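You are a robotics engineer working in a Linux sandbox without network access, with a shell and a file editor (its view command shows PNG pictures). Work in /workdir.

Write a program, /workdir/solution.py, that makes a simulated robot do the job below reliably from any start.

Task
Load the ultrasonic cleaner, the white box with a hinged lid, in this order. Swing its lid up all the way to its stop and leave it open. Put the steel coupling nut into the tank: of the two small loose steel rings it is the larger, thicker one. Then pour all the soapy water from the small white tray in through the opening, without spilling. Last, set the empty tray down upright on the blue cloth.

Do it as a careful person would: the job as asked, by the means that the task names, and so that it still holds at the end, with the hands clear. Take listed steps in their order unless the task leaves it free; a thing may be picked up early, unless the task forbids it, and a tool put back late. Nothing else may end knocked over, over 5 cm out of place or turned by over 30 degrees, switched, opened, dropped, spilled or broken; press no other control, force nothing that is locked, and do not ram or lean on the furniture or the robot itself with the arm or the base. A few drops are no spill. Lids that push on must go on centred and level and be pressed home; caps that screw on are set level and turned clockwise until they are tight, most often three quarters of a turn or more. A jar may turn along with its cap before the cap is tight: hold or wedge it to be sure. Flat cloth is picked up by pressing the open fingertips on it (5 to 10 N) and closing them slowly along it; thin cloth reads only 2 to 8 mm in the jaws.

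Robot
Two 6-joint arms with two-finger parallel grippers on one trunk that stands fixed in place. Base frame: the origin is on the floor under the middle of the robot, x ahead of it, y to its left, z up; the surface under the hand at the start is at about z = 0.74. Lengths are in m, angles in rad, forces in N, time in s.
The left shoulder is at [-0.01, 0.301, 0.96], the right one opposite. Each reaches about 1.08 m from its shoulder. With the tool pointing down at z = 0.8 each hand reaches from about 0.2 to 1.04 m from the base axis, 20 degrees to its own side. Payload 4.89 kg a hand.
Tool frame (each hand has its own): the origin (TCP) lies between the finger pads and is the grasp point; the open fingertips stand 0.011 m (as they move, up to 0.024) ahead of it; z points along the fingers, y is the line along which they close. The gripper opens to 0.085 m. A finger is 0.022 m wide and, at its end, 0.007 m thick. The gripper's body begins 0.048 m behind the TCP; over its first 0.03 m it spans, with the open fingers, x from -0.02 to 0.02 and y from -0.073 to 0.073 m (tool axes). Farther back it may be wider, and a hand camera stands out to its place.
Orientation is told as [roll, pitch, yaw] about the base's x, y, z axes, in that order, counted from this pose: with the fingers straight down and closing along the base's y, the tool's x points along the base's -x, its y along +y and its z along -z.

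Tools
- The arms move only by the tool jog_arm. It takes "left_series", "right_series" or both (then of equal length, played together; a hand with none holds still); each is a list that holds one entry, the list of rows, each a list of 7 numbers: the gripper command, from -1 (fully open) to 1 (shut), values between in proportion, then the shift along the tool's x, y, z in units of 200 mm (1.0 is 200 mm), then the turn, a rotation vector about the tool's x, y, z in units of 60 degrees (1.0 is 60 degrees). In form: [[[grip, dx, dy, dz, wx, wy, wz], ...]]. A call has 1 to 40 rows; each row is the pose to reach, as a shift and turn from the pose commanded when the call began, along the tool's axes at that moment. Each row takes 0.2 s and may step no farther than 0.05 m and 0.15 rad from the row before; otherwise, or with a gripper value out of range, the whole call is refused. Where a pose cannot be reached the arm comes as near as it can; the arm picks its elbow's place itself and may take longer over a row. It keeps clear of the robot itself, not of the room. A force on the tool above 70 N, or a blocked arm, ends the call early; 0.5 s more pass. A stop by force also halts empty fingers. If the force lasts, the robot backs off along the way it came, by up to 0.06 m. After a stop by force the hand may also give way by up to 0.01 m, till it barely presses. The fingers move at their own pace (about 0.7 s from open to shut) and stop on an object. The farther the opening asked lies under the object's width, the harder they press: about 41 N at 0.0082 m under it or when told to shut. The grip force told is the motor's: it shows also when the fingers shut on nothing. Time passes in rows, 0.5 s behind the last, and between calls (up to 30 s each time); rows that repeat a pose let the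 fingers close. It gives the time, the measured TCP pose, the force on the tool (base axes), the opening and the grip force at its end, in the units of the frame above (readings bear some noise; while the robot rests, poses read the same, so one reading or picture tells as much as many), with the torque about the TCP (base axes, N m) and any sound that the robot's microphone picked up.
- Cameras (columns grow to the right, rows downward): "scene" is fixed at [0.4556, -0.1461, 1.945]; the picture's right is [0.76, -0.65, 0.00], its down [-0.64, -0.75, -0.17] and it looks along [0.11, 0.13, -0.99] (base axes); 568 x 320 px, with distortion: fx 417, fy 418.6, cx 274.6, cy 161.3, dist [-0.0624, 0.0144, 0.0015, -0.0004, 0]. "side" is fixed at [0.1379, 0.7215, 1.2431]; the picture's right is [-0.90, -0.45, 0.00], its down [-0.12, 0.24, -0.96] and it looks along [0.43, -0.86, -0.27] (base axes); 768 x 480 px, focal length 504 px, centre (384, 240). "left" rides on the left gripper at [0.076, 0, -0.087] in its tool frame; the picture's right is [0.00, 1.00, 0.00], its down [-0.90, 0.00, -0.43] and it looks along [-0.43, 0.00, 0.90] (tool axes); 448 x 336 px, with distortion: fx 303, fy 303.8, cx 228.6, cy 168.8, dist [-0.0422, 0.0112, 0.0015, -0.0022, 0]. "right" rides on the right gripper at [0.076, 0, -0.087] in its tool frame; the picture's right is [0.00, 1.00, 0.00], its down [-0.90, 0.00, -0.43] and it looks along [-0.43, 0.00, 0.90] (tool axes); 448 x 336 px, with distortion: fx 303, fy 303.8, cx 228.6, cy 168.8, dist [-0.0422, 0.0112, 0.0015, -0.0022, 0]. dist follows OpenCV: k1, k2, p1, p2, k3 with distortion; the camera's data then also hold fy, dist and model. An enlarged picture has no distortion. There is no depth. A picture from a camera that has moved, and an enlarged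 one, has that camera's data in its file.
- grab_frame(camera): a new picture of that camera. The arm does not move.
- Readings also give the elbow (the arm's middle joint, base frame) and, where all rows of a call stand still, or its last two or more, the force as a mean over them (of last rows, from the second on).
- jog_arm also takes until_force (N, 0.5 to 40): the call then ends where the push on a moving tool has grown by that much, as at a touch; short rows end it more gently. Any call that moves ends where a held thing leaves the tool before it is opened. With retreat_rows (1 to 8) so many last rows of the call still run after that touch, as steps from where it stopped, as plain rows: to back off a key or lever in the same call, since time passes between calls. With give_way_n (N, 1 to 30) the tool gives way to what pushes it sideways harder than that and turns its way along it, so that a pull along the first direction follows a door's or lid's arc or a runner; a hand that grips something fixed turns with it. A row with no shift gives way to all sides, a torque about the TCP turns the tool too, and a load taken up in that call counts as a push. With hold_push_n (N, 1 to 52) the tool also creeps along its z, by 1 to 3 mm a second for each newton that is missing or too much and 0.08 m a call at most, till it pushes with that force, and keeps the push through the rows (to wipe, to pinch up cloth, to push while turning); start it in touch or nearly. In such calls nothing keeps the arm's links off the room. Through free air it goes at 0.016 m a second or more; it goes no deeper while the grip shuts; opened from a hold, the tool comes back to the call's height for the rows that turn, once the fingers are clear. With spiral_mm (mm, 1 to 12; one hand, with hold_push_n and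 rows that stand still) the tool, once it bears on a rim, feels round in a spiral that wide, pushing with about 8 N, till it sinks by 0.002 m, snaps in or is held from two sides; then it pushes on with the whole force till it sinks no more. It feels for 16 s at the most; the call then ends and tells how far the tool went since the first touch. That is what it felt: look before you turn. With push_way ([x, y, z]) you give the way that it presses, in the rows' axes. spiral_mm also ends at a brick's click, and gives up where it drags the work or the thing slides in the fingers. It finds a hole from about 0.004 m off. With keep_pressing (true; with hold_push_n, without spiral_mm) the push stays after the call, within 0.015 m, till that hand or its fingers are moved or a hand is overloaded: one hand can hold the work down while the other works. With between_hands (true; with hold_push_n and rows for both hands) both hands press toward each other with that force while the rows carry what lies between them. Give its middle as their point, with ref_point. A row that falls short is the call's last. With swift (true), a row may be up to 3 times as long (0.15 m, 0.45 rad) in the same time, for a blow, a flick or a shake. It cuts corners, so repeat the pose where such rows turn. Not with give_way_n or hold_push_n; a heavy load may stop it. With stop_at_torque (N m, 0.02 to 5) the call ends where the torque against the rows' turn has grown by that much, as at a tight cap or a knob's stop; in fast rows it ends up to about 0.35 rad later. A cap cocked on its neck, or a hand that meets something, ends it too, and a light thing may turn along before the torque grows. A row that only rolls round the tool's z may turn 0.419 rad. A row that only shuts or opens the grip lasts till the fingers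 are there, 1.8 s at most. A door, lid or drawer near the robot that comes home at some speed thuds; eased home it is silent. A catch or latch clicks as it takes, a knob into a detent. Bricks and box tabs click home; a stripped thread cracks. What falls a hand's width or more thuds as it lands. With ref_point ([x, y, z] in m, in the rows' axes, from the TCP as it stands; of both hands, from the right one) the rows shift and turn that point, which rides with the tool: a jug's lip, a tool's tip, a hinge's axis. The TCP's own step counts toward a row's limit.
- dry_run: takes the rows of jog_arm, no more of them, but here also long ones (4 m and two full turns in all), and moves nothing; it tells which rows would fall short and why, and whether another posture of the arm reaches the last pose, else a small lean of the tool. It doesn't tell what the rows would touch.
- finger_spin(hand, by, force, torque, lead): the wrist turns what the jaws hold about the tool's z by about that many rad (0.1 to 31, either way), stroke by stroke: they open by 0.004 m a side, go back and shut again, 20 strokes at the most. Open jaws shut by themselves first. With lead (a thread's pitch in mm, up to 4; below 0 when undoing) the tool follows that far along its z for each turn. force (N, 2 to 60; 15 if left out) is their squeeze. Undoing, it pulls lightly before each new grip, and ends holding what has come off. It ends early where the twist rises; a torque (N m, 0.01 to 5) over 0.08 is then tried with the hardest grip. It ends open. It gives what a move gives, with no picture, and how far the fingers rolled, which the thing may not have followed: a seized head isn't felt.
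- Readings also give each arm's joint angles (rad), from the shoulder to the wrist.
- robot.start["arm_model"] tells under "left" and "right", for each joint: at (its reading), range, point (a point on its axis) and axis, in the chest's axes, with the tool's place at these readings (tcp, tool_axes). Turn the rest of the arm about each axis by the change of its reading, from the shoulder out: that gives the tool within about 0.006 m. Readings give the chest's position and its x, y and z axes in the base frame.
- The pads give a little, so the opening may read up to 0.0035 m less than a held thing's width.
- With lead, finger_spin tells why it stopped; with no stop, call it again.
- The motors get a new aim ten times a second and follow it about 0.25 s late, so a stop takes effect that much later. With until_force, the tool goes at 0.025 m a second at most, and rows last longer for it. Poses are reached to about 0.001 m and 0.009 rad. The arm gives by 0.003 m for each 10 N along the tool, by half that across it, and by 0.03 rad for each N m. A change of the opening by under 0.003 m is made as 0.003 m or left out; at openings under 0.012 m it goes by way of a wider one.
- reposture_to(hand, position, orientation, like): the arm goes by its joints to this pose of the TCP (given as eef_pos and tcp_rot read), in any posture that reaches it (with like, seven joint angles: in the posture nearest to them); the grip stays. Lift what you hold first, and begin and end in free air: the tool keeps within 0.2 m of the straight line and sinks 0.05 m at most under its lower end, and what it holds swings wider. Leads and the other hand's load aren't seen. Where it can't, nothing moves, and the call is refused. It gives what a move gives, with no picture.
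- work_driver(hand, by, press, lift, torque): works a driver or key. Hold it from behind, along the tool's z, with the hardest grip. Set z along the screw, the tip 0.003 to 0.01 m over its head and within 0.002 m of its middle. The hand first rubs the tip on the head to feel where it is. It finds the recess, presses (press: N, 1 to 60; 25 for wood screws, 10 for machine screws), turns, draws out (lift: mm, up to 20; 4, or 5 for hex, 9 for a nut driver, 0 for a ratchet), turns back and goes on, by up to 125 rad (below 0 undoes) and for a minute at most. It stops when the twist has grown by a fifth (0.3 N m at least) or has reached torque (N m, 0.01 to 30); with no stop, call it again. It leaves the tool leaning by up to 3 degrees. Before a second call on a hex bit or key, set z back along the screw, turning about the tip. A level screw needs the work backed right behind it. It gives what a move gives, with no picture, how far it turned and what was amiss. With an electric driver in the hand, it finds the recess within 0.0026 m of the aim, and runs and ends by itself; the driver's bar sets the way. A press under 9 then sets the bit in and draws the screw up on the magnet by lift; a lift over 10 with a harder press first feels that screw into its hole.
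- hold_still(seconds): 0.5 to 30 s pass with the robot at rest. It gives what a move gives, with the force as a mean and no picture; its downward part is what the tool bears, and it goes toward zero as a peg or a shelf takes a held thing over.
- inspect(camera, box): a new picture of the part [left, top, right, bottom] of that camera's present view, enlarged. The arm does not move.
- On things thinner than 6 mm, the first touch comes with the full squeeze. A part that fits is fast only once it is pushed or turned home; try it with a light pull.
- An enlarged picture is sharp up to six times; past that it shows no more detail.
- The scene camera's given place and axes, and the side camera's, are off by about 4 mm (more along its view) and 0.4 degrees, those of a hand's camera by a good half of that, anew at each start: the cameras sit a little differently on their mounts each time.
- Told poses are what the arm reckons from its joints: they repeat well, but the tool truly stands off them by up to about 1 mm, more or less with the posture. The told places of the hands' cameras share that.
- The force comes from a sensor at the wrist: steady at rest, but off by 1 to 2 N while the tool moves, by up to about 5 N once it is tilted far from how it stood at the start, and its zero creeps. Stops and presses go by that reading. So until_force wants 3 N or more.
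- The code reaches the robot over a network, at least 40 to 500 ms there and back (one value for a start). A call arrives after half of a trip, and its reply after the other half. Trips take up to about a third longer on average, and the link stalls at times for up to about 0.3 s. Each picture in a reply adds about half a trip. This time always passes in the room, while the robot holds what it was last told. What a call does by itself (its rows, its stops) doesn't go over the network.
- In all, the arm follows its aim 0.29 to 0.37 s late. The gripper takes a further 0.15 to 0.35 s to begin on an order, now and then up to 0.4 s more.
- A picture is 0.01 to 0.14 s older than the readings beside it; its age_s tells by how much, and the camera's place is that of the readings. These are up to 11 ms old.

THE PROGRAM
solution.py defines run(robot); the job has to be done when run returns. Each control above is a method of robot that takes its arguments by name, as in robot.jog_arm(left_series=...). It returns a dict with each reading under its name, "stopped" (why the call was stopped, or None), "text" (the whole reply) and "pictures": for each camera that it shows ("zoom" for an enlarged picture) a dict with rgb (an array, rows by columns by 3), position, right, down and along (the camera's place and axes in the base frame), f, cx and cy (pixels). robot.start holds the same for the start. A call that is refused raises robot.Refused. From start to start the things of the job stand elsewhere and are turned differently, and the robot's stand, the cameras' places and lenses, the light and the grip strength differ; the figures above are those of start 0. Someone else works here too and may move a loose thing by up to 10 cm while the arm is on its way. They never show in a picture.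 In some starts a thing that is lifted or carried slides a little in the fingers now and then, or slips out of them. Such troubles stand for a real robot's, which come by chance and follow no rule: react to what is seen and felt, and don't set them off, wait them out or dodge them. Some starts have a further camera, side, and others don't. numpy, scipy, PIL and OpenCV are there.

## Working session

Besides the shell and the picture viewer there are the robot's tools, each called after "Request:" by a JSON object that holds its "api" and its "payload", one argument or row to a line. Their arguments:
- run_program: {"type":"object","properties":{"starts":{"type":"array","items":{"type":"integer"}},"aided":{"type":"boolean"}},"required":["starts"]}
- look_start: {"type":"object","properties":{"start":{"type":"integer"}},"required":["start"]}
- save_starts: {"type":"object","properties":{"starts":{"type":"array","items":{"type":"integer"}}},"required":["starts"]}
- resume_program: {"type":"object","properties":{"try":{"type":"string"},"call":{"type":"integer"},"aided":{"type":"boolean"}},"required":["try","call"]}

Start 0 reads:
time_s: 0.0
left_eef_pos: [0.3806, 0.0749, 1.3066]
left_tcp_rot: [0.0, 0.0, 0.0]
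left_wrist_force: [0.0, 0.0, 0.0]
left_wrist_torque: [0.0, 0.0, 0.0]
left_opening: 0.0851
left_grip_force: 0.0
left_joint angles: [0.534, -0.01, 0.0, 1.152, 1.14, 1.571, 0.534]
left_elbow: [0.052, 0.416, 1.3849]
right_eef_pos: [0.3791, -0.285, 1.3168]
right_tcp_rot: [0.0, 0.0, 0.0]
right_wrist_force: [0.0, 0.0, 0.0]
right_wrist_torque: [0.0, 0.0, 0.0]
right_opening: 0.0851
right_grip_force: 0.0
right_joint angles: [0.003, -0.291, 0.0, 1.351, 1.059, 1.571, 0.003]
right_elbow: [-0.0619, -0.413, 1.3668]
chest position: [-0.0001, 0.0001, 0.9601]
chest axes: [[1.0, -0.0002, 0.0], [0.0002, 1.0, 0.0], [0.0, 0.0, 1.0]]
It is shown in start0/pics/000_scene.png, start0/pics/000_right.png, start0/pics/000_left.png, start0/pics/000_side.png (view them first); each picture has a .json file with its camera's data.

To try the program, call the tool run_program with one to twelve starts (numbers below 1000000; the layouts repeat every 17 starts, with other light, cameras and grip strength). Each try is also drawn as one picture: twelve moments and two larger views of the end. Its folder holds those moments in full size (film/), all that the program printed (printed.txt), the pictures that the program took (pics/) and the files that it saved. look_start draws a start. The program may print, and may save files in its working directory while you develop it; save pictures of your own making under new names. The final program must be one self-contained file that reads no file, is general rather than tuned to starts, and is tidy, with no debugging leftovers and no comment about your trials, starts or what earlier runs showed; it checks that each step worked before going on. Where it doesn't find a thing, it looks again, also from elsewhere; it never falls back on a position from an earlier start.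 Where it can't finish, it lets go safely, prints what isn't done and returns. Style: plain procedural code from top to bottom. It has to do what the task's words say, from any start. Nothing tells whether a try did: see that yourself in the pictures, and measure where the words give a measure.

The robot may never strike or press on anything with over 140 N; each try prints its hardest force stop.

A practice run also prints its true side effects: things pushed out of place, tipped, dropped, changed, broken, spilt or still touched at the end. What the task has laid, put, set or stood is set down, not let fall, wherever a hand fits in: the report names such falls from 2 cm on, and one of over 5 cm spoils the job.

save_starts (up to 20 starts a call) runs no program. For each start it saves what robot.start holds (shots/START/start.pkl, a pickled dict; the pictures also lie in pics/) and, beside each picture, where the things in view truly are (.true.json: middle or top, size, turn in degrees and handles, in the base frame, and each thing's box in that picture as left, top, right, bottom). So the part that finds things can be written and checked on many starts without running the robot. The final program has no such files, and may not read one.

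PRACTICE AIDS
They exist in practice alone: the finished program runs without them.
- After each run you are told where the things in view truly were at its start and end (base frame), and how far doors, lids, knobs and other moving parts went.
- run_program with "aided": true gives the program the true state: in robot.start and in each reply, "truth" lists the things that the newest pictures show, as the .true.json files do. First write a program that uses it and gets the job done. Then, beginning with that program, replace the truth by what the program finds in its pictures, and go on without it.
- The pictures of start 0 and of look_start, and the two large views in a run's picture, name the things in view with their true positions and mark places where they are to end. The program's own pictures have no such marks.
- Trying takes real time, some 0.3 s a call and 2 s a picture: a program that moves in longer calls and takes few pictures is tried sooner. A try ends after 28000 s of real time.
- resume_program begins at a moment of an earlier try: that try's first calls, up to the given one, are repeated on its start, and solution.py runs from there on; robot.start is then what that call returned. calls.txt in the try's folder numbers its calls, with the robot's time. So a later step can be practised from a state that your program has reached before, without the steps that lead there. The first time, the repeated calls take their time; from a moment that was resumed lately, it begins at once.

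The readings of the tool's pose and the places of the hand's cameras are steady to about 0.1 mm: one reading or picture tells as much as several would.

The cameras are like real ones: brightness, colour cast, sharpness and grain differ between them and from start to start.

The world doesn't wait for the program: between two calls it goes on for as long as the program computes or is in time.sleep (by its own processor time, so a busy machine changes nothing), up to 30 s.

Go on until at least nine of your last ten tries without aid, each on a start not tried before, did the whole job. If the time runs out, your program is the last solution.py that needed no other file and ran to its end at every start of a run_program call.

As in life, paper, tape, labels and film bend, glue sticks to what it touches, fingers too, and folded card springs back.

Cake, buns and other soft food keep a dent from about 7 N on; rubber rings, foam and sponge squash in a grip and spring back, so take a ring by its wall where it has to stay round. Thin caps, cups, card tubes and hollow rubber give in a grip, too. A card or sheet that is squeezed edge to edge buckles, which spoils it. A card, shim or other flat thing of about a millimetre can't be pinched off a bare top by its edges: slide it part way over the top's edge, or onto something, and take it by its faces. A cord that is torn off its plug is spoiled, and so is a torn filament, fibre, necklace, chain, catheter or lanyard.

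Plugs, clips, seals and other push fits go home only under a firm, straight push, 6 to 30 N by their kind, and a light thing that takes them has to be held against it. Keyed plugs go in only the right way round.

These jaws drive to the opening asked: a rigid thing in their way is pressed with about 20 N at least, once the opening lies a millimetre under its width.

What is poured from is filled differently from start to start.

```bash
cd /workdir; ls -laR . | head -50; cat start0/pics/*.json; nproc; free -g; python3 -c "import cv2, scipy, numpy; print(cv2.__version__, scipy.__version__, numpy.__version__)"; python3 --version
```

```text
.:
total 16
drwxr-xr-x  4 agent agent 4096 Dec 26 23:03 .
drwxr-xr-x 22 root  root  4096 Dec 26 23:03 ..
drwxr-xr-x  2 agent agent 4096 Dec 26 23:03 pics
drwxr-xr-x  3 agent agent 4096 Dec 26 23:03 start0

./pics:
total 8
drwxr-xr-x 2 agent agent 4096 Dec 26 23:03 .
drwxr-xr-x 4 agent agent 4096 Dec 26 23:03 ..

./start0:
total 12
drwxr-xr-x 3 agent agent 4096 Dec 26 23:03 .
drwxr-xr-x 4 agent agent 4096 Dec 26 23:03 ..
drwxr-xr-x 2 agent agent 4096 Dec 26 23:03 pics

./start0/pics:
total 1344
drwxr-xr-x 2 agent agent   4096 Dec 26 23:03 .
drwxr-xr-x 3 agent agent   4096 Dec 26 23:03 ..
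-rw-r--r-- 1 agent agent    269 Jan  1  1970 000_left.json
-rw-r--r-- 1 agent agent 233226 Jan  1  1970 000_left.png
-rw-r--r-- 1 agent agent    273 Jan  1  1970 000_right.json
-rw-r--r-- 1 agent agent 215273 Jan  1  1970 000_right.png
-rw-r--r-- 1 agent agent    276 Jan  1  1970 000_scene.json
-rw-r--r-- 1 agent agent 291401 Jan  1  1970 000_scene.png
-rw-r--r-- 1 agent agent    198 Jan  1  1970 000_side.json
-rw-r--r-- 1 agent agent 605228 Jan  1  1970 000_side.png
{"position": [0.3055, 0.0745, 1.3934], "right": [0.0013, 1.0, 0.0007], "down": [0.903, -0.0016, 0.4298], "along": [0.4298, 0.0, -0.903], "f": 303.0, "cx": 228.6, "cy": 168.8, "fy": 303.8, "dist": [-0.0422, 0.0112, 0.0015, -0.0022, 0], "model": "radial", "age_s": 0.033}{"position": [0.3035, -0.2852, 1.4041], "right": [0.0012, 1.0, 0.0008], "down": [0.903, -0.0014, 0.4295], "along": [0.4295, 0.0002, -0.903], "f": 303.0, "cx": 228.6, "cy": 168.8, "fy": 303.8, "dist": [-0.0422, 0.0112, 0.0015, -0.0022, 0], "model": "radial", "age_s": 0.032}{"position": [0.4556, -0.1461, 1.945], "right": [0.7602, -0.6497, 0.0], "down": [-0.6401, -0.7489, -0.1716], "along": [0.1115, 0.1304, -0.9852], "f": 417.0, "cx": 274.6, "cy": 161.3, "fy": 418.6, "dist": [-0.0624, 0.0144, 0.0015, -0.0004, 0], "model": "radial", "age_s": 0.05}{"position": [0.1379, 0.7215, 1.2431], "right": [-0.895, -0.4462, 0.0], "down": [-0.1201, 0.2409, -0.9631], "along": [0.4297, -0.8619, -0.2692], "f": 504.0, "cx": 384.0, "cy": 240.0, "age_s": 0.044}2
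               total        used        free      shared  buff/cache   available
Mem:               3           0           3           0           0           3
Swap:              0           0           0
4.12.0 1.16.1 2.3.5
Python 3.13.15
```

View /workdir/start0/pics/000_scene.png

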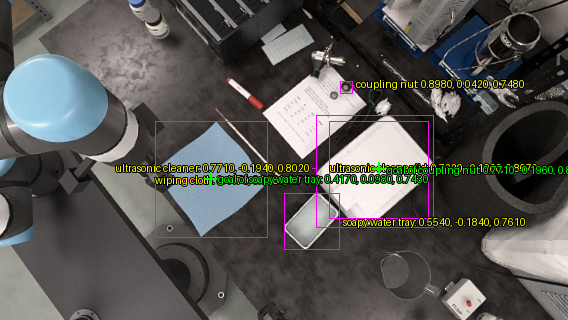

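View /workdir/start0/pics/000_right.png

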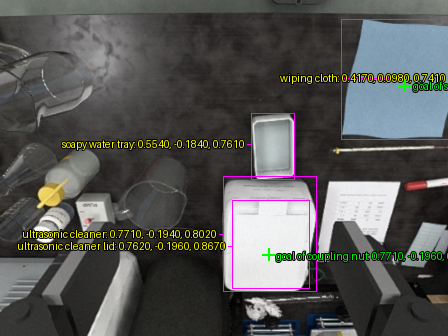

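View /workdir/start0/pics/000_left.png

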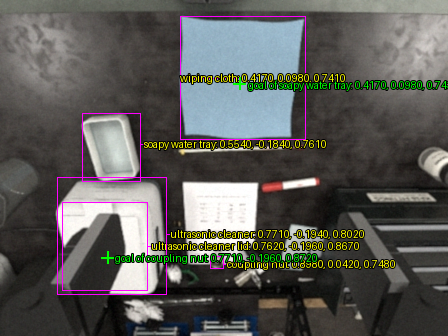

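View /workdir/start0/pics/000_side.png

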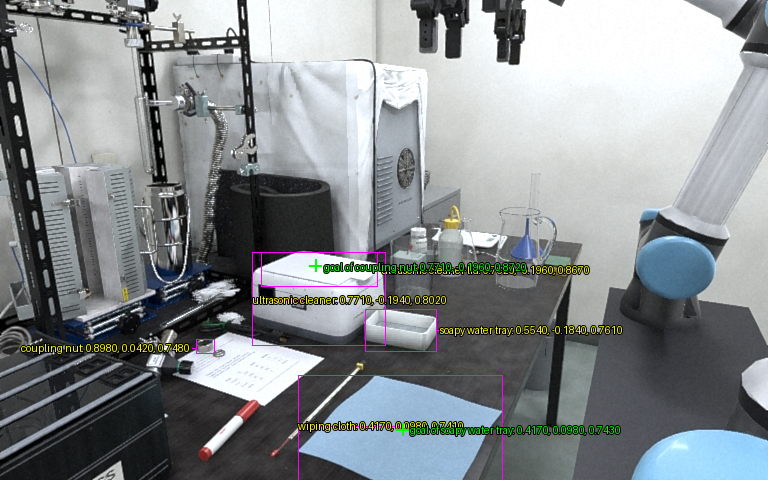

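Request:
{"api": "save_starts", "payload": {
  "starts": [0,1,2,3,4,5,6,7,8,9,10,11,12,13,14,15,16]
}}

```text
shots/0: start.pkl, pics/000_scene.true.json, pics/000_right.true.json, pics/000_left.true.json, pics/000_side.true.json
shots/1: start.pkl, pics/000_scene.true.json, pics/000_right.true.json, pics/000_left.true.json, pics/000_side.true.json
shots/2: start.pkl, pics/000_scene.true.json, pics/000_right.true.json, pics/000_left.true.json, pics/000_side.true.json
shots/3: start.pkl, pics/000_scene.true.json, pics/000_right.true.json, pics/000_left.true.json, pics/000_side.true.json
shots/4: start.pkl, pics/000_scene.true.json, pics/000_right.true.json, pics/000_left.true.json, pics/000_side.true.json
shots/5: start.pkl, pics/000_scene.true.json, pics/000_right.true.json, pics/000_left.true.json, pics/000_side.true.json
shots/6: start.pkl, pics/000_scene.true.json, pics/000_right.true.json, pics/000_left.true.json, pics/000_side.true.json
shots/7: start.pkl, pics/000_scene.true.json, pics/000_right.true.json, pics/000_left.true.json, pics/000_side.true.json
shots/8: start.pkl, pics/000_scene.true.json, pics/000_right.true.json, pics/000_left.true.json, pics/000_side.true.json
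shots/9: start.pkl, pics/000_scene.true.json, pics/000_right.true.json, pics/000_left.true.json, pics/000_side.true.json
shots/10: start.pkl, pics/000_scene.true.json, pics/000_right.true.json, pics/000_left.true.json, pics/000_side.true.json
shots/11: start.pkl, pics/000_scene.true.json, pics/000_right.true.json, pics/000_left.true.json, pics/000_side.true.json
shots/12: start.pkl, pics/000_scene.true.json, pics/000_right.true.json, pics/000_left.true.json, pics/000_side.true.json
shots/13: start.pkl, pics/000_scene.true.json, pics/000_right.true.json, pics/000_left.true.json, pics/000_side.true.json
shots/14: start.pkl, pics/000_scene.true.json, pics/000_right.true.json, pics/000_left.true.json, pics/000_side.true.json
shots/15: start.pkl, pics/000_scene.true.json, pics/000_right.true.json, pics/000_left.true.json, pics/000_side.true.json
shots/16: start.pkl, pics/000_scene.true.json, pics/000_right.true.json, pics/000_left.true.json, pics/000_side.true.json
```

```bash
cd /workdir; ls shots/0 shots/0/pics; cat shots/0/pics/000_scene.true.json; echo; python3 -c "
import pickle
s=pickle.load(open('shots/0/start.pkl','rb'))
for k,v in s.items():
    if k=='pictures':
        for c,p in v.items(): print(c,{a:(b if a!='rgb' else b.shape) for a,b in p.items()})
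    else: print(k,repr(v))
"
```

```text
shots/0:
pics
start.pkl

shots/0/pics:
000_left.json
000_left.png
000_left.true.json
000_right.json
000_right.png
000_right.true.json
000_scene.json
000_scene.png
000_scene.true.json
000_side.json
000_side.png
000_side.true.json
{"time_s": 0.0, "things": [{"name": "ultrasonic cleaner lid", "centre": [0.762, -0.196, 0.867], "handles": [[0.637, -0.193, 0.868]], "moves": "turns", "axis": [0.03, 1.0, 0.0], "pivot": [0.876, -0.199, 0.868], "now": -0.0, "shut_open": [0.0, 100.0], "box": [329, 121, 428, 218]}, {"name": "coupling nut", "centre": [0.898, 0.042, 0.748], "size": [0.034, 0.032, 0.015], "yaw": -90.0, "tilt": 180, "foot_top_z": [0.74, 0.755], "box": [340, 81, 352, 93]}, {"name": "ultrasonic cleaner", "centre": [0.771, -0.194, 0.802], "size": [0.2, 0.25, 0.125], "yaw": -92.0, "tilt": 0, "foot_top_z": [0.74, 0.865], "box": [316, 115, 433, 227]}, {"name": "soapy water tray", "centre": [0.554, -0.184, 0.761], "size": [0.14, 0.088, 0.042], "yaw": 5.0, "tilt": 0, "foot_top_z": [0.74, 0.782], "box": [284, 193, 339, 249]}, {"name": "wiping cloth", "centre": [0.417, 0.098, 0.741], "corners": [[0.531, -0.022, 0.741], [0.536, 0.217, 0.741], [0.295, 0.224, 0.741], [0.29, -0.015, 0.741]], "top_z": 0.742, "own_corners": [[0.295, 0.224, 0.741], [0.29, -0.015, 0.741], [0.531, -0.022, 0.741], [0.536, 0.217, 0.741]], "lies_open": 1.0, "box": [155, 121, 267, 237]}]}
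stopped None
text 'time_s: 0.0\nleft_eef_pos: [0.3806, 0.0749, 1.3066]\nleft_tcp_rot: [0.0, 0.0, 0.0]\nleft_wrist_force: [0.0, 0.0, 0.0]\nleft_wrist_torque: [0.0, 0.0, 0.0]\nleft_opening: 0.0851\nleft_grip_force: 0.0\nleft_joint angles: [0.534, -0.01, 0.0, 1.152, 1.14, 1.571, 0.534]\nleft_elbow: [0.052, 0.416, 1.3849]\nright_eef_pos: [0.3791, -0.285, 1.3168]\nright_tcp_rot: [0.0, 0.0, 0.0]\nright_wrist_force: [0.0, 0.0, 0.0]\nright_wrist_torque: [0.0, 0.0, 0.0]\nright_opening: 0.0851\nright_grip_force: 0.0\nright_joint angles: [0.003, -0.291, 0.0, 1.351, 1.059, 1.571, 0.003]\nright_elbow: [-0.0619, -0.413, 1.3668]\nchest position: [-0.0001, 0.0001, 0.9601]\nchest axes: [[1.0, -0.0002, 0.0], [0.0002, 1.0, 0.0], [0.0, 0.0, 1.0]]'
time_s 0.0
left_eef_pos [0.3806, 0.0749, 1.3066]
left_tcp_rot [0.0, 0.0, 0.0]
left_wrist_force [0.0, 0.0, 0.0]
left_wrist_torque [0.0, 0.0, 0.0]
left_opening 0.0851
left_grip_force 0.0
left_joint angles [0.534, -0.01, 0.0, 1.152, 1.14, 1.571, 0.534]
left_elbow [0.052, 0.416, 1.3849]
right_eef_pos [0.3791, -0.285, 1.3168]
right_tcp_rot [0.0, 0.0, 0.0]
right_wrist_force [0.0, 0.0, 0.0]
right_wrist_torque [0.0, 0.0, 0.0]
right_opening 0.0851
right_grip_force 0.0
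right_joint angles [0.003, -0.291, 0.0, 1.351, 1.059, 1.571, 0.003]
right_elbow [-0.0619, -0.413, 1.3668]
chest position [-0.0001, 0.0001, 0.9601]
chest axes [[1.0, -0.0002, 0.0], [0.0002, 1.0, 0.0], [0.0, 0.0, 1.0]]
scene {'position': array([ 0.4556, -0.1461,  1.945 ]), 'right': array([ 0.7602, -0.6497,  0.    ]), 'down': array([-0.6401, -0.7489, -0.1716]), 'along': array([ 0.1115,  0.1304, -0.9852]), 'f': 417.0, 'cx': 274.6, 'cy': 161.3, 'fy': 418.6, 'dist': array([-0.0624,  0.0144,  0.0015, -0.0004,  0.    ]), 'model': 'radial', 'age_s': 0.05, 'rgb': (320, 568, 3)}
right {'position': array([ 0.3035, -0.2852,  1.4041]), 'right': array([1.2e-03, 1.0e+00, 8.0e-04]), 'down': array([ 0.903 , -0.0014,  0.4295]), 'along': array([ 4.295e-01,  2.000e-04, -9.030e-01]), 'f': 303.0, 'cx': 228.6, 'cy': 168.8, 'fy': 303.8, 'dist': array([-0.0422,  0.0112,  0.0015, -0.0022,  0.    ]), 'model': 'radial', 'age_s': 0.032, 'rgb': (336, 448, 3)}
left {'position': array([0.3055, 0.0745, 1.3934]), 'right': array([1.3e-03, 1.0e+00, 7.0e-04]), 'down': array([ 0.903 , -0.0016,  0.4298]), 'along': array([ 0.4298,  0.    , -0.903 ]), 'f': 303.0, 'cx': 228.6, 'cy': 168.8, 'fy': 303.8, 'dist': array([-0.0422,  0.0112,  0.0015, -0.0022,  0.    ]), 'model': 'radial', 'age_s': 0.033, 'rgb': (336, 448, 3)}
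side {'position': array([0.1379, 0.7215, 1.2431]), 'right': array([-0.895 , -0.4462,  0.    ]), 'down': array([-0.1201,  0.2409, -0.9631]), 'along': array([ 0.4297, -0.8619, -0.2692]), 'f': 504.0, 'cx': 384.0, 'cy': 240.0, 'age_s': 0.044, 'rgb': (480, 768, 3)}
arm_model {'left': {'at': [0.53337, -0.01117, 0.0, 1.15122, 1.1404, 1.5708, 0.5332], 'range': [[-2.96706, 2.96706], [-1.65806, 1.95477], [0.0, 0.0], [0.03491, 2.86234], [-1.15192, 4.76475], [-2.96706, 2.96706], [-3.05433, 3.05433]], 'point': [[0.06, 0.42, 0.0], [-0.0102, 0.3012, 0.0], [-0.0102, 0.3012, 0.0], [0.0524, 0.4164, 0.425], [0.3591, 0.2352, 0.5886], [0.2945, 0.1259, 0.5886], [0.3806, 0.075, 0.4887]], 'axis': [[0.0, 0.0, -1.0], [0.5085, 0.8611, 0.0], [0.0, 0.0, 0.0], [0.5085, 0.8611, 0.0], [-0.5085, -0.8611, 0.0], [0.8611, -0.5085, 0.0003], [-0.0003, 0.0001, 1.0]], 'slides': [False, False, False, False, False, False, False], 'tcp': [0.3807, 0.075, 0.3466], 'tool_axes': [[-1.0, 0.0002, -0.0003], [0.0002, 1.0, -0.0001], [0.0003, -0.0001, -1.0]]}, 'right': {'at': [0.00314, -0.2913, 0.0, 1.35036, 1.05872, 1.5708, 0.00332], 'range': [[-2.96706, 2.96706], [-1.65806, 1.95477], [0.0, 0.0], [0.03491, 2.86234], [-1.15192, 4.76475], [-2.96706, 2.96706], [-3.05433, 3.05433]], 'point': [[0.06, -0.42, 0.0], [0.0596, -0.282, 0.0], [0.0596, -0.282, 0.0], [-0.062, -0.4134, 0.4071], [0.2797, -0.4123, 0.5991], [0.2794, -0.2853, 0.5991], [0.3793, -0.285, 0.499]], 'axis': [[0.0, 0.0, 1.0], [-0.0031, 1.0, 0.0], [0.0, 0.0, 0.0], [-0.0031, 1.0, 0.0], [0.0031, -1.0, 0.0], [-1.0, -0.0031, 0.0003], [-0.0003, 0.0001, -1.0]], 'slides': [False, False, False, False, False, False, False], 'tcp': [0.3793, -0.285, 0.357], 'tool_axes': [[-1.0, 0.0002, 0.0003], [0.0002, 1.0, 0.0001], [-0.0003, 0.0001, -1.0]]}}
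```

```bash
cd /workdir; cat > summ.py <<'E'
import json,glob,pickle,sys
for s in range(17):
    T={}
    for c in ['scene','left','right','side']:
        try: j=json.load(open(f'shots/{s}/pics/000_{c}.true.json'))
        except: continue
        for t in j['things']: T[t['name']]=t
    st=pickle.load(open(f'shots/{s}/start.pkl','rb'))
    print('==',s,'L',st['left_eef_pos'],'R',st['right_eef_pos'],'chest',st['chest position'],list(st['pictures']), 'scene',st['pictures']['scene']['position'],st['pictures']['scene']['f'],st['pictures']['scene']['rgb'].shape,st['pictures']['left']['f'],st['pictures']['left']['rgb'].shape)
    for n,t in sorted(T.items()):
        print('   ',n,{k:v for k,v in t.items() if k not in('name','box','own_corners','moves','lies_open')})
E
python3 summ.py
python3 -c "
from PIL import Image
ims=[Image.open(f'shots/{s}/pics/000_scene.png') for s in range(17)]
print([i.size for i in ims])
for k,sub in enumerate([ims[:9],ims[9:]]):
    W=Image.new('RGB',(3*640,3*400))
    for i,im in enumerate(sub): W.paste(im,((i%3)*640,(i//3)*400))
    W.save(f'/tmp/m{k}.png')
"
```

```text
== 0 L [0.3806, 0.0749, 1.3066] R [0.3791, -0.285, 1.3168] chest [-0.0001, 0.0001, 0.9601] ['scene', 'right', 'left', 'side'] scene [ 0.4556 -0.1461  1.945 ] 417.0 (320, 568, 3) 303.0 (336, 448, 3)
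    coupling nut {'centre': [0.898, 0.042, 0.748], 'size': [0.034, 0.032, 0.015], 'yaw': -90.0, 'tilt': 180, 'foot_top_z': [0.74, 0.755]}
    soapy water tray {'centre': [0.554, -0.184, 0.761], 'size': [0.14, 0.088, 0.042], 'yaw': 5.0, 'tilt': 0, 'foot_top_z': [0.74, 0.782]}
    ultrasonic cleaner {'centre': [0.771, -0.194, 0.802], 'size': [0.2, 0.25, 0.125], 'yaw': -92.0, 'tilt': 0, 'foot_top_z': [0.74, 0.865]}
    ultrasonic cleaner lid {'centre': [0.762, -0.196, 0.867], 'handles': [[0.637, -0.193, 0.868]], 'axis': [0.03, 1.0, 0.0], 'pivot': [0.876, -0.199, 0.868], 'now': -0.0, 'shut_open': [0.0, 100.0]}
    wiping cloth {'centre': [0.417, 0.098, 0.741], 'corners': [[0.531, -0.022, 0.741], [0.536, 0.217, 0.741], [0.295, 0.224, 0.741], [0.29, -0.015, 0.741]], 'top_z': 0.742}
== 1 L [0.3854, 0.0482, 1.2169] R [0.4479, -0.3372, 1.2835] chest [-0.0, -0.0, 0.9602] ['scene', 'right', 'left', 'side'] scene [0.4149 0.0755 1.9072] 387.1 (320, 568, 3) 303.0 (336, 448, 3)
    coupling nut {'centre': [0.898, 0.042, 0.748], 'size': [0.034, 0.032, 0.015], 'yaw': -90.0, 'tilt': 180, 'foot_top_z': [0.74, 0.755]}
    soapy water tray {'centre': [0.539, -0.163, 0.761], 'size': [0.14, 0.088, 0.042], 'yaw': 43.0, 'tilt': 0, 'foot_top_z': [0.74, 0.782]}
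    ultrasonic cleaner {'centre': [0.771, -0.194, 0.802], 'size': [0.2, 0.25, 0.125], 'yaw': -92.0, 'tilt': 0, 'foot_top_z': [0.74, 0.865]}
    ultrasonic cleaner lid {'centre': [0.762, -0.196, 0.867], 'handles': [[0.637, -0.193, 0.868]], 'axis': [0.03, 1.0, 0.0], 'pivot': [0.876, -0.199, 0.868], 'now': -0.0, 'shut_open': [0.0, 100.0]}
    wiping cloth {'centre': [0.417, 0.098, 0.741], 'corners': [[0.531, -0.022, 0.741], [0.536, 0.217, 0.741], [0.295, 0.224, 0.741], [0.29, -0.015, 0.741]], 'top_z': 0.742}
== 2 L [0.3862, 0.0392, 1.2171] R [0.357, -0.3127, 1.3267] chest [-0.0, 0.0, 0.9599] ['scene', 'right', 'left', 'side'] scene [ 0.4774 -0.2066  1.9521] 417.0 (320, 568, 3) 303.0 (336, 448, 3)
    coupling nut {'centre': [0.898, -0.007, 0.748], 'size': [0.034, 0.032, 0.015], 'yaw': -90.0, 'tilt': 180, 'foot_top_z': [0.74, 0.755]}
    soapy water tray {'centre': [0.534, -0.292, 0.761], 'size': [0.14, 0.088, 0.042], 'yaw': -141.0, 'tilt': 0, 'foot_top_z': [0.74, 0.782]}
    ultrasonic cleaner {'centre': [0.771, -0.244, 0.802], 'size': [0.2, 0.25, 0.125], 'yaw': -91.0, 'tilt': 0, 'foot_top_z': [0.74, 0.865]}
    ultrasonic cleaner lid {'centre': [0.762, -0.246, 0.867], 'handles': [[0.637, -0.242, 0.868]], 'axis': [0.03, 1.0, 0.0], 'pivot': [0.876, -0.249, 0.868], 'now': -0.0, 'shut_open': [0.0, 100.0]}
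    wiping cloth {'centre': [0.417, 0.048, 0.741], 'corners': [[0.531, -0.072, 0.741], [0.536, 0.167, 0.741], [0.294, 0.174, 0.741], [0.29, -0.065, 0.741]], 'top_z': 0.742}
== 3 L [0.3838, 0.0595, 1.2872] R [0.3419, -0.1832, 1.3033] chest [0.0, 0.0001, 0.96] ['scene', 'right', 'left', 'side'] scene [ 0.3806 -0.1492  1.9144] 384.6 (320, 568, 3) 303.0 (336, 448, 3)
    coupling nut {'centre': [0.948, 0.042, 0.748], 'size': [0.034, 0.032, 0.015], 'yaw': -90.0, 'tilt': 180, 'foot_top_z': [0.74, 0.755]}
    soapy water tray {'centre': [0.591, -0.139, 0.761], 'size': [0.14, 0.088, 0.042], 'yaw': -100.0, 'tilt': 0, 'foot_top_z': [0.74, 0.782]}
    ultrasonic cleaner {'centre': [0.821, -0.194, 0.802], 'size': [0.2, 0.25, 0.125], 'yaw': -92.0, 'tilt': 0, 'foot_top_z': [0.74, 0.865]}
    ultrasonic cleaner lid {'centre': [0.812, -0.196, 0.867], 'handles': [[0.687, -0.193, 0.868]], 'axis': [0.03, 1.0, 0.0], 'pivot': [0.926, -0.199, 0.868], 'now': -0.0, 'shut_open': [0.0, 100.0]}
    wiping cloth {'centre': [0.467, 0.098, 0.741], 'corners': [[0.581, -0.022, 0.741], [0.586, 0.217, 0.741], [0.345, 0.224, 0.741], [0.34, -0.015, 0.741]], 'top_z': 0.742}
== 4 L [0.4615, 0.109, 1.2169] R [0.343, -0.1833, 1.3004] chest [-0.0001, 0.0001, 0.96] ['scene', 'right', 'left', 'side'] scene [0.7496 0.3853 2.1894] 417.0 (320, 568, 3) 303.0 (336, 448, 3)
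    coupling nut {'centre': [0.948, 0.042, 0.748], 'size': [0.034, 0.032, 0.015], 'yaw': -90.0, 'tilt': 180, 'foot_top_z': [0.74, 0.755]}
    soapy water tray {'centre': [0.587, -0.149, 0.761], 'size': [0.14, 0.088, 0.042], 'yaw': 69.0, 'tilt': 0, 'foot_top_z': [0.74, 0.782]}
    ultrasonic cleaner {'centre': [0.821, -0.194, 0.802], 'size': [0.2, 0.25, 0.125], 'yaw': -92.0, 'tilt': 0, 'foot_top_z': [0.74, 0.865]}
    ultrasonic cleaner lid {'centre': [0.812, -0.196, 0.867], 'handles': [[0.687, -0.193, 0.868]], 'axis': [0.03, 1.0, 0.0], 'pivot': [0.926, -0.199, 0.868], 'now': -0.0, 'shut_open': [0.0, 100.0]}
    wiping cloth {'centre': [0.467, 0.098, 0.741], 'corners': [[0.581, -0.022, 0.741], [0.586, 0.217, 0.741], [0.345, 0.224, 0.741], [0.34, -0.015, 0.741]], 'top_z': 0.742}
== 5 L [0.3792, 0.0831, 1.2944] R [0.4341, -0.3549, 1.2671] chest [-0.0001, 0.0001, 0.96] ['scene', 'right', 'left', 'side'] scene [ 0.4945 -0.3293  1.9131] 417.0 (320, 568, 3) 303.0 (336, 448, 3)
    coupling nut {'centre': [0.848, 0.042, 0.748], 'size': [0.034, 0.032, 0.015], 'yaw': -90.0, 'tilt': 180, 'foot_top_z': [0.74, 0.755]}
    soapy water tray {'centre': [0.505, -0.175, 0.761], 'size': [0.14, 0.088, 0.042], 'yaw': 79.0, 'tilt': 0, 'foot_top_z': [0.74, 0.782]}
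    ultrasonic cleaner {'centre': [0.721, -0.194, 0.802], 'size': [0.2, 0.25, 0.125], 'yaw': -92.0, 'tilt': 0, 'foot_top_z': [0.74, 0.865]}
    ultrasonic cleaner lid {'centre': [0.712, -0.196, 0.867], 'handles': [[0.587, -0.193, 0.868]], 'axis': [0.03, 1.0, 0.0], 'pivot': [0.826, -0.199, 0.868], 'now': -0.0, 'shut_open': [0.0, 100.0]}
    wiping cloth {'centre': [0.367, 0.098, 0.741], 'corners': [[0.481, -0.022, 0.741], [0.486, 0.217, 0.741], [0.245, 0.224, 0.741], [0.24, -0.015, 0.741]], 'top_z': 0.742}
== 6 L [0.3757, 0.097, 1.2868] R [0.3547, -0.1567, 1.3169] chest [-0.0002, -0.0001, 0.9599] ['scene', 'right', 'left', 'side'] scene [0.6629 0.3108 1.8824] 374.3 (320, 568, 3) 303.0 (336, 448, 3)
    coupling nut {'centre': [0.948, 0.093, 0.748], 'size': [0.034, 0.032, 0.015], 'yaw': -90.0, 'tilt': 180, 'foot_top_z': [0.74, 0.755]}
    soapy water tray {'centre': [0.598, -0.108, 0.761], 'size': [0.14, 0.088, 0.042], 'yaw': 139.0, 'tilt': 0, 'foot_top_z': [0.74, 0.782]}
    ultrasonic cleaner {'centre': [0.821, -0.144, 0.802], 'size': [0.2, 0.25, 0.125], 'yaw': -91.0, 'tilt': 0, 'foot_top_z': [0.74, 0.865]}
    ultrasonic cleaner lid {'centre': [0.812, -0.146, 0.867], 'handles': [[0.687, -0.142, 0.868]], 'axis': [0.03, 1.0, 0.0], 'pivot': [0.926, -0.149, 0.868], 'now': -0.0, 'shut_open': [0.0, 100.0]}
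    wiping cloth {'centre': [0.467, 0.148, 0.741], 'corners': [[0.581, 0.028, 0.741], [0.586, 0.267, 0.741], [0.344, 0.274, 0.741], [0.34, 0.035, 0.741]], 'top_z': 0.742}
== 7 L [0.4532, 0.1388, 1.2174] R [0.4216, -0.2177, 1.285] chest [0.0001, -0.0001, 0.9601] ['scene', 'right', 'left', 'side'] scene [0.3385 0.0807 1.8774] 278.7 (320, 568, 3) 303.0 (336, 448, 3)
    coupling nut {'centre': [0.948, 0.042, 0.748], 'size': [0.034, 0.032, 0.015], 'yaw': -90.0, 'tilt': 180, 'foot_top_z': [0.74, 0.755]}
    soapy water tray {'centre': [0.58, -0.208, 0.761], 'size': [0.14, 0.088, 0.042], 'yaw': -88.0, 'tilt': 0, 'foot_top_z': [0.74, 0.782]}
    ultrasonic cleaner {'centre': [0.821, -0.194, 0.802], 'size': [0.2, 0.25, 0.125], 'yaw': -92.0, 'tilt': 0, 'foot_top_z': [0.74, 0.865]}
    ultrasonic cleaner lid {'centre': [0.812, -0.196, 0.867], 'handles': [[0.687, -0.193, 0.868]], 'axis': [0.03, 1.0, 0.0], 'pivot': [0.926, -0.199, 0.868], 'now': -0.0, 'shut_open': [0.0, 100.0]}
    wiping cloth {'centre': [0.467, 0.098, 0.741], 'corners': [[0.581, -0.022, 0.741], [0.586, 0.217, 0.741], [0.345, 0.224, 0.741], [0.34, -0.015, 0.741]], 'top_z': 0.742}
== 8 L [0.3855, 0.0423, 1.2169] R [0.3615, -0.3068, 1.3199] chest [-0.0, 0.0001, 0.96] ['scene', 'right', 'left', 'side'] scene [0.6411 0.2358 1.8728] 376.6 (320, 568, 3) 303.0 (336, 448, 3)
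    coupling nut {'centre': [0.898, -0.007, 0.748], 'size': [0.034, 0.032, 0.015], 'yaw': -90.0, 'tilt': 180, 'foot_top_z': [0.74, 0.755]}
    soapy water tray {'centre': [0.543, -0.202, 0.761], 'size': [0.14, 0.088, 0.042], 'yaw': -148.0, 'tilt': 0, 'foot_top_z': [0.74, 0.782]}
    ultrasonic cleaner {'centre': [0.771, -0.244, 0.802], 'size': [0.2, 0.25, 0.125], 'yaw': -91.0, 'tilt': 0, 'foot_top_z': [0.74, 0.865]}
    ultrasonic cleaner lid {'centre': [0.762, -0.246, 0.867], 'handles': [[0.637, -0.242, 0.868]], 'axis': [0.03, 1.0, 0.0], 'pivot': [0.876, -0.249, 0.868], 'now': -0.0, 'shut_open': [0.0, 100.0]}
    wiping cloth {'centre': [0.417, 0.048, 0.741], 'corners': [[0.531, -0.072, 0.741], [0.536, 0.167, 0.741], [0.294, 0.174, 0.741], [0.29, -0.065, 0.741]], 'top_z': 0.742}
== 9 L [0.3755, 0.0993, 1.2488] R [0.3317, -0.2007, 1.303] chest [0.0001, 0.0002, 0.9601] ['scene', 'right', 'left', 'side'] scene [ 0.6268 -0.3482  1.8953] 352.9 (320, 568, 3) 303.0 (336, 448, 3)
    coupling nut {'centre': [0.898, 0.042, 0.748], 'size': [0.034, 0.032, 0.015], 'yaw': -90.0, 'tilt': 180, 'foot_top_z': [0.74, 0.755]}
    soapy water tray {'centre': [0.549, -0.213, 0.761], 'size': [0.14, 0.088, 0.042], 'yaw': 150.0, 'tilt': 0, 'foot_top_z': [0.74, 0.782]}
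    ultrasonic cleaner {'centre': [0.771, -0.194, 0.802], 'size': [0.2, 0.25, 0.125], 'yaw': -92.0, 'tilt': 0, 'foot_top_z': [0.74, 0.865]}
    ultrasonic cleaner lid {'centre': [0.762, -0.196, 0.867], 'handles': [[0.637, -0.193, 0.868]], 'axis': [0.03, 1.0, 0.0], 'pivot': [0.876, -0.199, 0.868], 'now': -0.0, 'shut_open': [0.0, 100.0]}
    wiping cloth {'centre': [0.417, 0.098, 0.741], 'corners': [[0.531, -0.022, 0.741], [0.536, 0.217, 0.741], [0.295, 0.224, 0.741], [0.29, -0.015, 0.741]], 'top_z': 0.742}
== 10 L [0.385, 0.0497, 1.217] R [0.3864, -0.2753, 1.2963] chest [-0.0002, 0.0001, 0.96] ['scene', 'right', 'left', 'side'] scene [0.6507 0.2433 1.8543] 374.2 (320, 568, 3) 303.0 (336, 448, 3)
    coupling nut {'centre': [0.948, -0.008, 0.748], 'size': [0.034, 0.032, 0.015], 'yaw': -90.0, 'tilt': 180, 'foot_top_z': [0.74, 0.755]}
    soapy water tray {'centre': [0.595, -0.287, 0.761], 'size': [0.14, 0.088, 0.042], 'yaw': -1.0, 'tilt': 0, 'foot_top_z': [0.74, 0.782]}
    ultrasonic cleaner {'centre': [0.821, -0.244, 0.802], 'size': [0.2, 0.25, 0.125], 'yaw': -92.0, 'tilt': 0, 'foot_top_z': [0.74, 0.865]}
    ultrasonic cleaner lid {'centre': [0.812, -0.246, 0.867], 'handles': [[0.687, -0.243, 0.868]], 'axis': [0.03, 1.0, 0.0], 'pivot': [0.926, -0.249, 0.868], 'now': -0.0, 'shut_open': [0.0, 100.0]}
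    wiping cloth {'centre': [0.467, 0.048, 0.741], 'corners': [[0.581, -0.072, 0.741], [0.586, 0.167, 0.741], [0.344, 0.174, 0.741], [0.34, -0.065, 0.741]], 'top_z': 0.742}
== 11 L [0.3827, 0.0657, 1.2169] R [0.4097, -0.3821, 1.2688] chest [0.0001, 0.0001, 0.96] ['scene', 'right', 'left', 'side'] scene [0.6323 0.194  1.8547] 417.0 (320, 568, 3) 303.0 (336, 448, 3)
    coupling nut {'centre': [0.848, -0.007, 0.748], 'size': [0.034, 0.032, 0.015], 'yaw': -90.0, 'tilt': 180, 'foot_top_z': [0.74, 0.755]}
    soapy water tray {'centre': [0.528, -0.231, 0.761], 'size': [0.14, 0.088, 0.042], 'yaw': -86.0, 'tilt': 0, 'foot_top_z': [0.74, 0.782]}
    ultrasonic cleaner {'centre': [0.721, -0.244, 0.802], 'size': [0.2, 0.25, 0.125], 'yaw': -91.0, 'tilt': 0, 'foot_top_z': [0.74, 0.865]}
    ultrasonic cleaner lid {'centre': [0.712, -0.246, 0.867], 'handles': [[0.587, -0.242, 0.868]], 'axis': [0.03, 1.0, 0.0], 'pivot': [0.826, -0.249, 0.868], 'now': -0.0, 'shut_open': [0.0, 100.0]}
    wiping cloth {'centre': [0.367, 0.048, 0.741], 'corners': [[0.481, -0.072, 0.741], [0.486, 0.167, 0.741], [0.244, 0.174, 0.741], [0.24, -0.065, 0.741]], 'top_z': 0.742}
== 12 L [0.3794, 0.0825, 1.2939] R [0.4496, -0.3346, 1.2416] chest [0.0001, -0.0001, 0.96] ['scene', 'right', 'left', 'side'] scene [ 0.4486 -0.1473  1.9253] 376.8 (320, 568, 3) 303.0 (336, 448, 3)
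    coupling nut {'centre': [0.948, 0.042, 0.748], 'size': [0.034, 0.032, 0.015], 'yaw': -90.0, 'tilt': 180, 'foot_top_z': [0.74, 0.755]}
    soapy water tray {'centre': [0.61, -0.224, 0.761], 'size': [0.14, 0.088, 0.042], 'yaw': -96.0, 'tilt': 0, 'foot_top_z': [0.74, 0.782]}
    ultrasonic cleaner {'centre': [0.821, -0.194, 0.802], 'size': [0.2, 0.25, 0.125], 'yaw': -92.0, 'tilt': 0, 'foot_top_z': [0.74, 0.865]}
    ultrasonic cleaner lid {'centre': [0.812, -0.196, 0.867], 'handles': [[0.687, -0.193, 0.868]], 'axis': [0.03, 1.0, 0.0], 'pivot': [0.926, -0.199, 0.868], 'now': -0.0, 'shut_open': [0.0, 100.0]}
    wiping cloth {'centre': [0.467, 0.098, 0.741], 'corners': [[0.581, -0.022, 0.741], [0.586, 0.217, 0.741], [0.345, 0.224, 0.741], [0.34, -0.015, 0.741]], 'top_z': 0.742}
== 13 L [0.387, 0.0323, 1.2439] R [0.3207, -0.2183, 1.33] chest [0.0002, 0.0, 0.9599] ['scene', 'right', 'left', 'side'] scene [ 0.4678 -0.3133  1.9347] 417.0 (320, 568, 3) 303.0 (336, 448, 3)
    coupling nut {'centre': [0.898, -0.008, 0.748], 'size': [0.034, 0.032, 0.015], 'yaw': -90.0, 'tilt': 180, 'foot_top_z': [0.74, 0.755]}
    soapy water tray {'centre': [0.537, -0.238, 0.761], 'size': [0.14, 0.088, 0.042], 'yaw': 144.0, 'tilt': 0, 'foot_top_z': [0.74, 0.782]}
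    ultrasonic cleaner {'centre': [0.771, -0.244, 0.802], 'size': [0.2, 0.25, 0.125], 'yaw': -92.0, 'tilt': 0, 'foot_top_z': [0.74, 0.865]}
    ultrasonic cleaner lid {'centre': [0.762, -0.246, 0.867], 'handles': [[0.637, -0.243, 0.868]], 'axis': [0.03, 1.0, 0.0], 'pivot': [0.876, -0.249, 0.868], 'now': -0.0, 'shut_open': [0.0, 100.0]}
    wiping cloth {'centre': [0.417, 0.048, 0.741], 'corners': [[0.531, -0.072, 0.741], [0.536, 0.167, 0.741], [0.294, 0.174, 0.741], [0.29, -0.065, 0.741]], 'top_z': 0.742}
== 14 L [0.3789, 0.0823, 1.2928] R [0.331, -0.2019, 1.3053] chest [-0.0, -0.0001, 0.9599] ['scene', 'right', 'left', 'side'] scene [ 0.602  -0.3973  1.8987] 417.0 (320, 568, 3) 303.0 (336, 448, 3)
    coupling nut {'centre': [0.948, -0.008, 0.748], 'size': [0.034, 0.032, 0.015], 'yaw': -90.0, 'tilt': 180, 'foot_top_z': [0.74, 0.755]}
    soapy water tray {'centre': [0.618, -0.195, 0.761], 'size': [0.14, 0.088, 0.042], 'yaw': -94.0, 'tilt': 0, 'foot_top_z': [0.74, 0.782]}
    ultrasonic cleaner {'centre': [0.821, -0.244, 0.802], 'size': [0.2, 0.25, 0.125], 'yaw': -92.0, 'tilt': 0, 'foot_top_z': [0.74, 0.865]}
    ultrasonic cleaner lid {'centre': [0.812, -0.246, 0.867], 'handles': [[0.687, -0.243, 0.868]], 'axis': [0.03, 1.0, 0.0], 'pivot': [0.926, -0.249, 0.868], 'now': -0.0, 'shut_open': [0.0, 100.0]}
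    wiping cloth {'centre': [0.467, 0.048, 0.741], 'corners': [[0.581, -0.072, 0.741], [0.586, 0.167, 0.741], [0.344, 0.174, 0.741], [0.34, -0.065, 0.741]], 'top_z': 0.742}
== 15 L [0.3779, 0.088, 1.2383] R [0.4421, -0.3446, 1.2896] chest [0.0001, 0.0, 0.96] ['scene', 'right', 'left', 'side'] scene [ 0.1878 -0.0755  1.8645] 285.0 (320, 568, 3) 303.0 (336, 448, 3)
    coupling nut {'centre': [0.898, 0.042, 0.748], 'size': [0.034, 0.032, 0.015], 'yaw': -90.0, 'tilt': 180, 'foot_top_z': [0.74, 0.755]}
    soapy water tray {'centre': [0.546, -0.177, 0.761], 'size': [0.14, 0.088, 0.042], 'yaw': -105.0, 'tilt': 0, 'foot_top_z': [0.74, 0.782]}
    ultrasonic cleaner {'centre': [0.771, -0.194, 0.802], 'size': [0.2, 0.25, 0.125], 'yaw': -92.0, 'tilt': 0, 'foot_top_z': [0.74, 0.865]}
    ultrasonic cleaner lid {'centre': [0.762, -0.196, 0.867], 'handles': [[0.637, -0.193, 0.868]], 'axis': [0.03, 1.0, 0.0], 'pivot': [0.876, -0.199, 0.868], 'now': -0.0, 'shut_open': [0.0, 100.0]}
    wiping cloth {'centre': [0.417, 0.098, 0.741], 'corners': [[0.531, -0.022, 0.741], [0.536, 0.217, 0.741], [0.295, 0.224, 0.741], [0.29, -0.015, 0.741]], 'top_z': 0.742}
== 16 L [0.3669, 0.1256, 1.2747] R [0.4133, -0.232, 1.2795] chest [0.0001, -0.0, 0.96] ['scene', 'right', 'left', 'side'] scene [ 0.6249 -0.027   1.9236] 273.3 (320, 568, 3) 303.0 (336, 448, 3)
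    coupling nut {'centre': [0.848, 0.092, 0.748], 'size': [0.034, 0.032, 0.015], 'yaw': -90.0, 'tilt': 180, 'foot_top_z': [0.74, 0.755]}
    soapy water tray {'centre': [0.486, -0.202, 0.761], 'size': [0.14, 0.088, 0.042], 'yaw': 84.0, 'tilt': 0, 'foot_top_z': [0.74, 0.782]}
    ultrasonic cleaner {'centre': [0.721, -0.144, 0.802], 'size': [0.2, 0.25, 0.125], 'yaw': -92.0, 'tilt': 0, 'foot_top_z': [0.74, 0.865]}
    ultrasonic cleaner lid {'centre': [0.712, -0.146, 0.867], 'handles': [[0.587, -0.143, 0.868]], 'axis': [0.03, 1.0, 0.0], 'pivot': [0.826, -0.149, 0.868], 'now': -0.0, 'shut_open': [0.0, 100.0]}
    wiping cloth {'centre': [0.367, 0.148, 0.741], 'corners': [[0.481, 0.028, 0.741], [0.486, 0.267, 0.741], [0.245, 0.274, 0.741], [0.24, 0.035, 0.741]], 'top_z': 0.742}
[(568, 320), (568, 320), (568, 320), (568, 320), (568, 320), (568, 320), (568, 320), (568, 320), (568, 320), (568, 320), (568, 320), (568, 320), (568, 320), (568, 320), (568, 320), (568, 320), (568, 320)]
```

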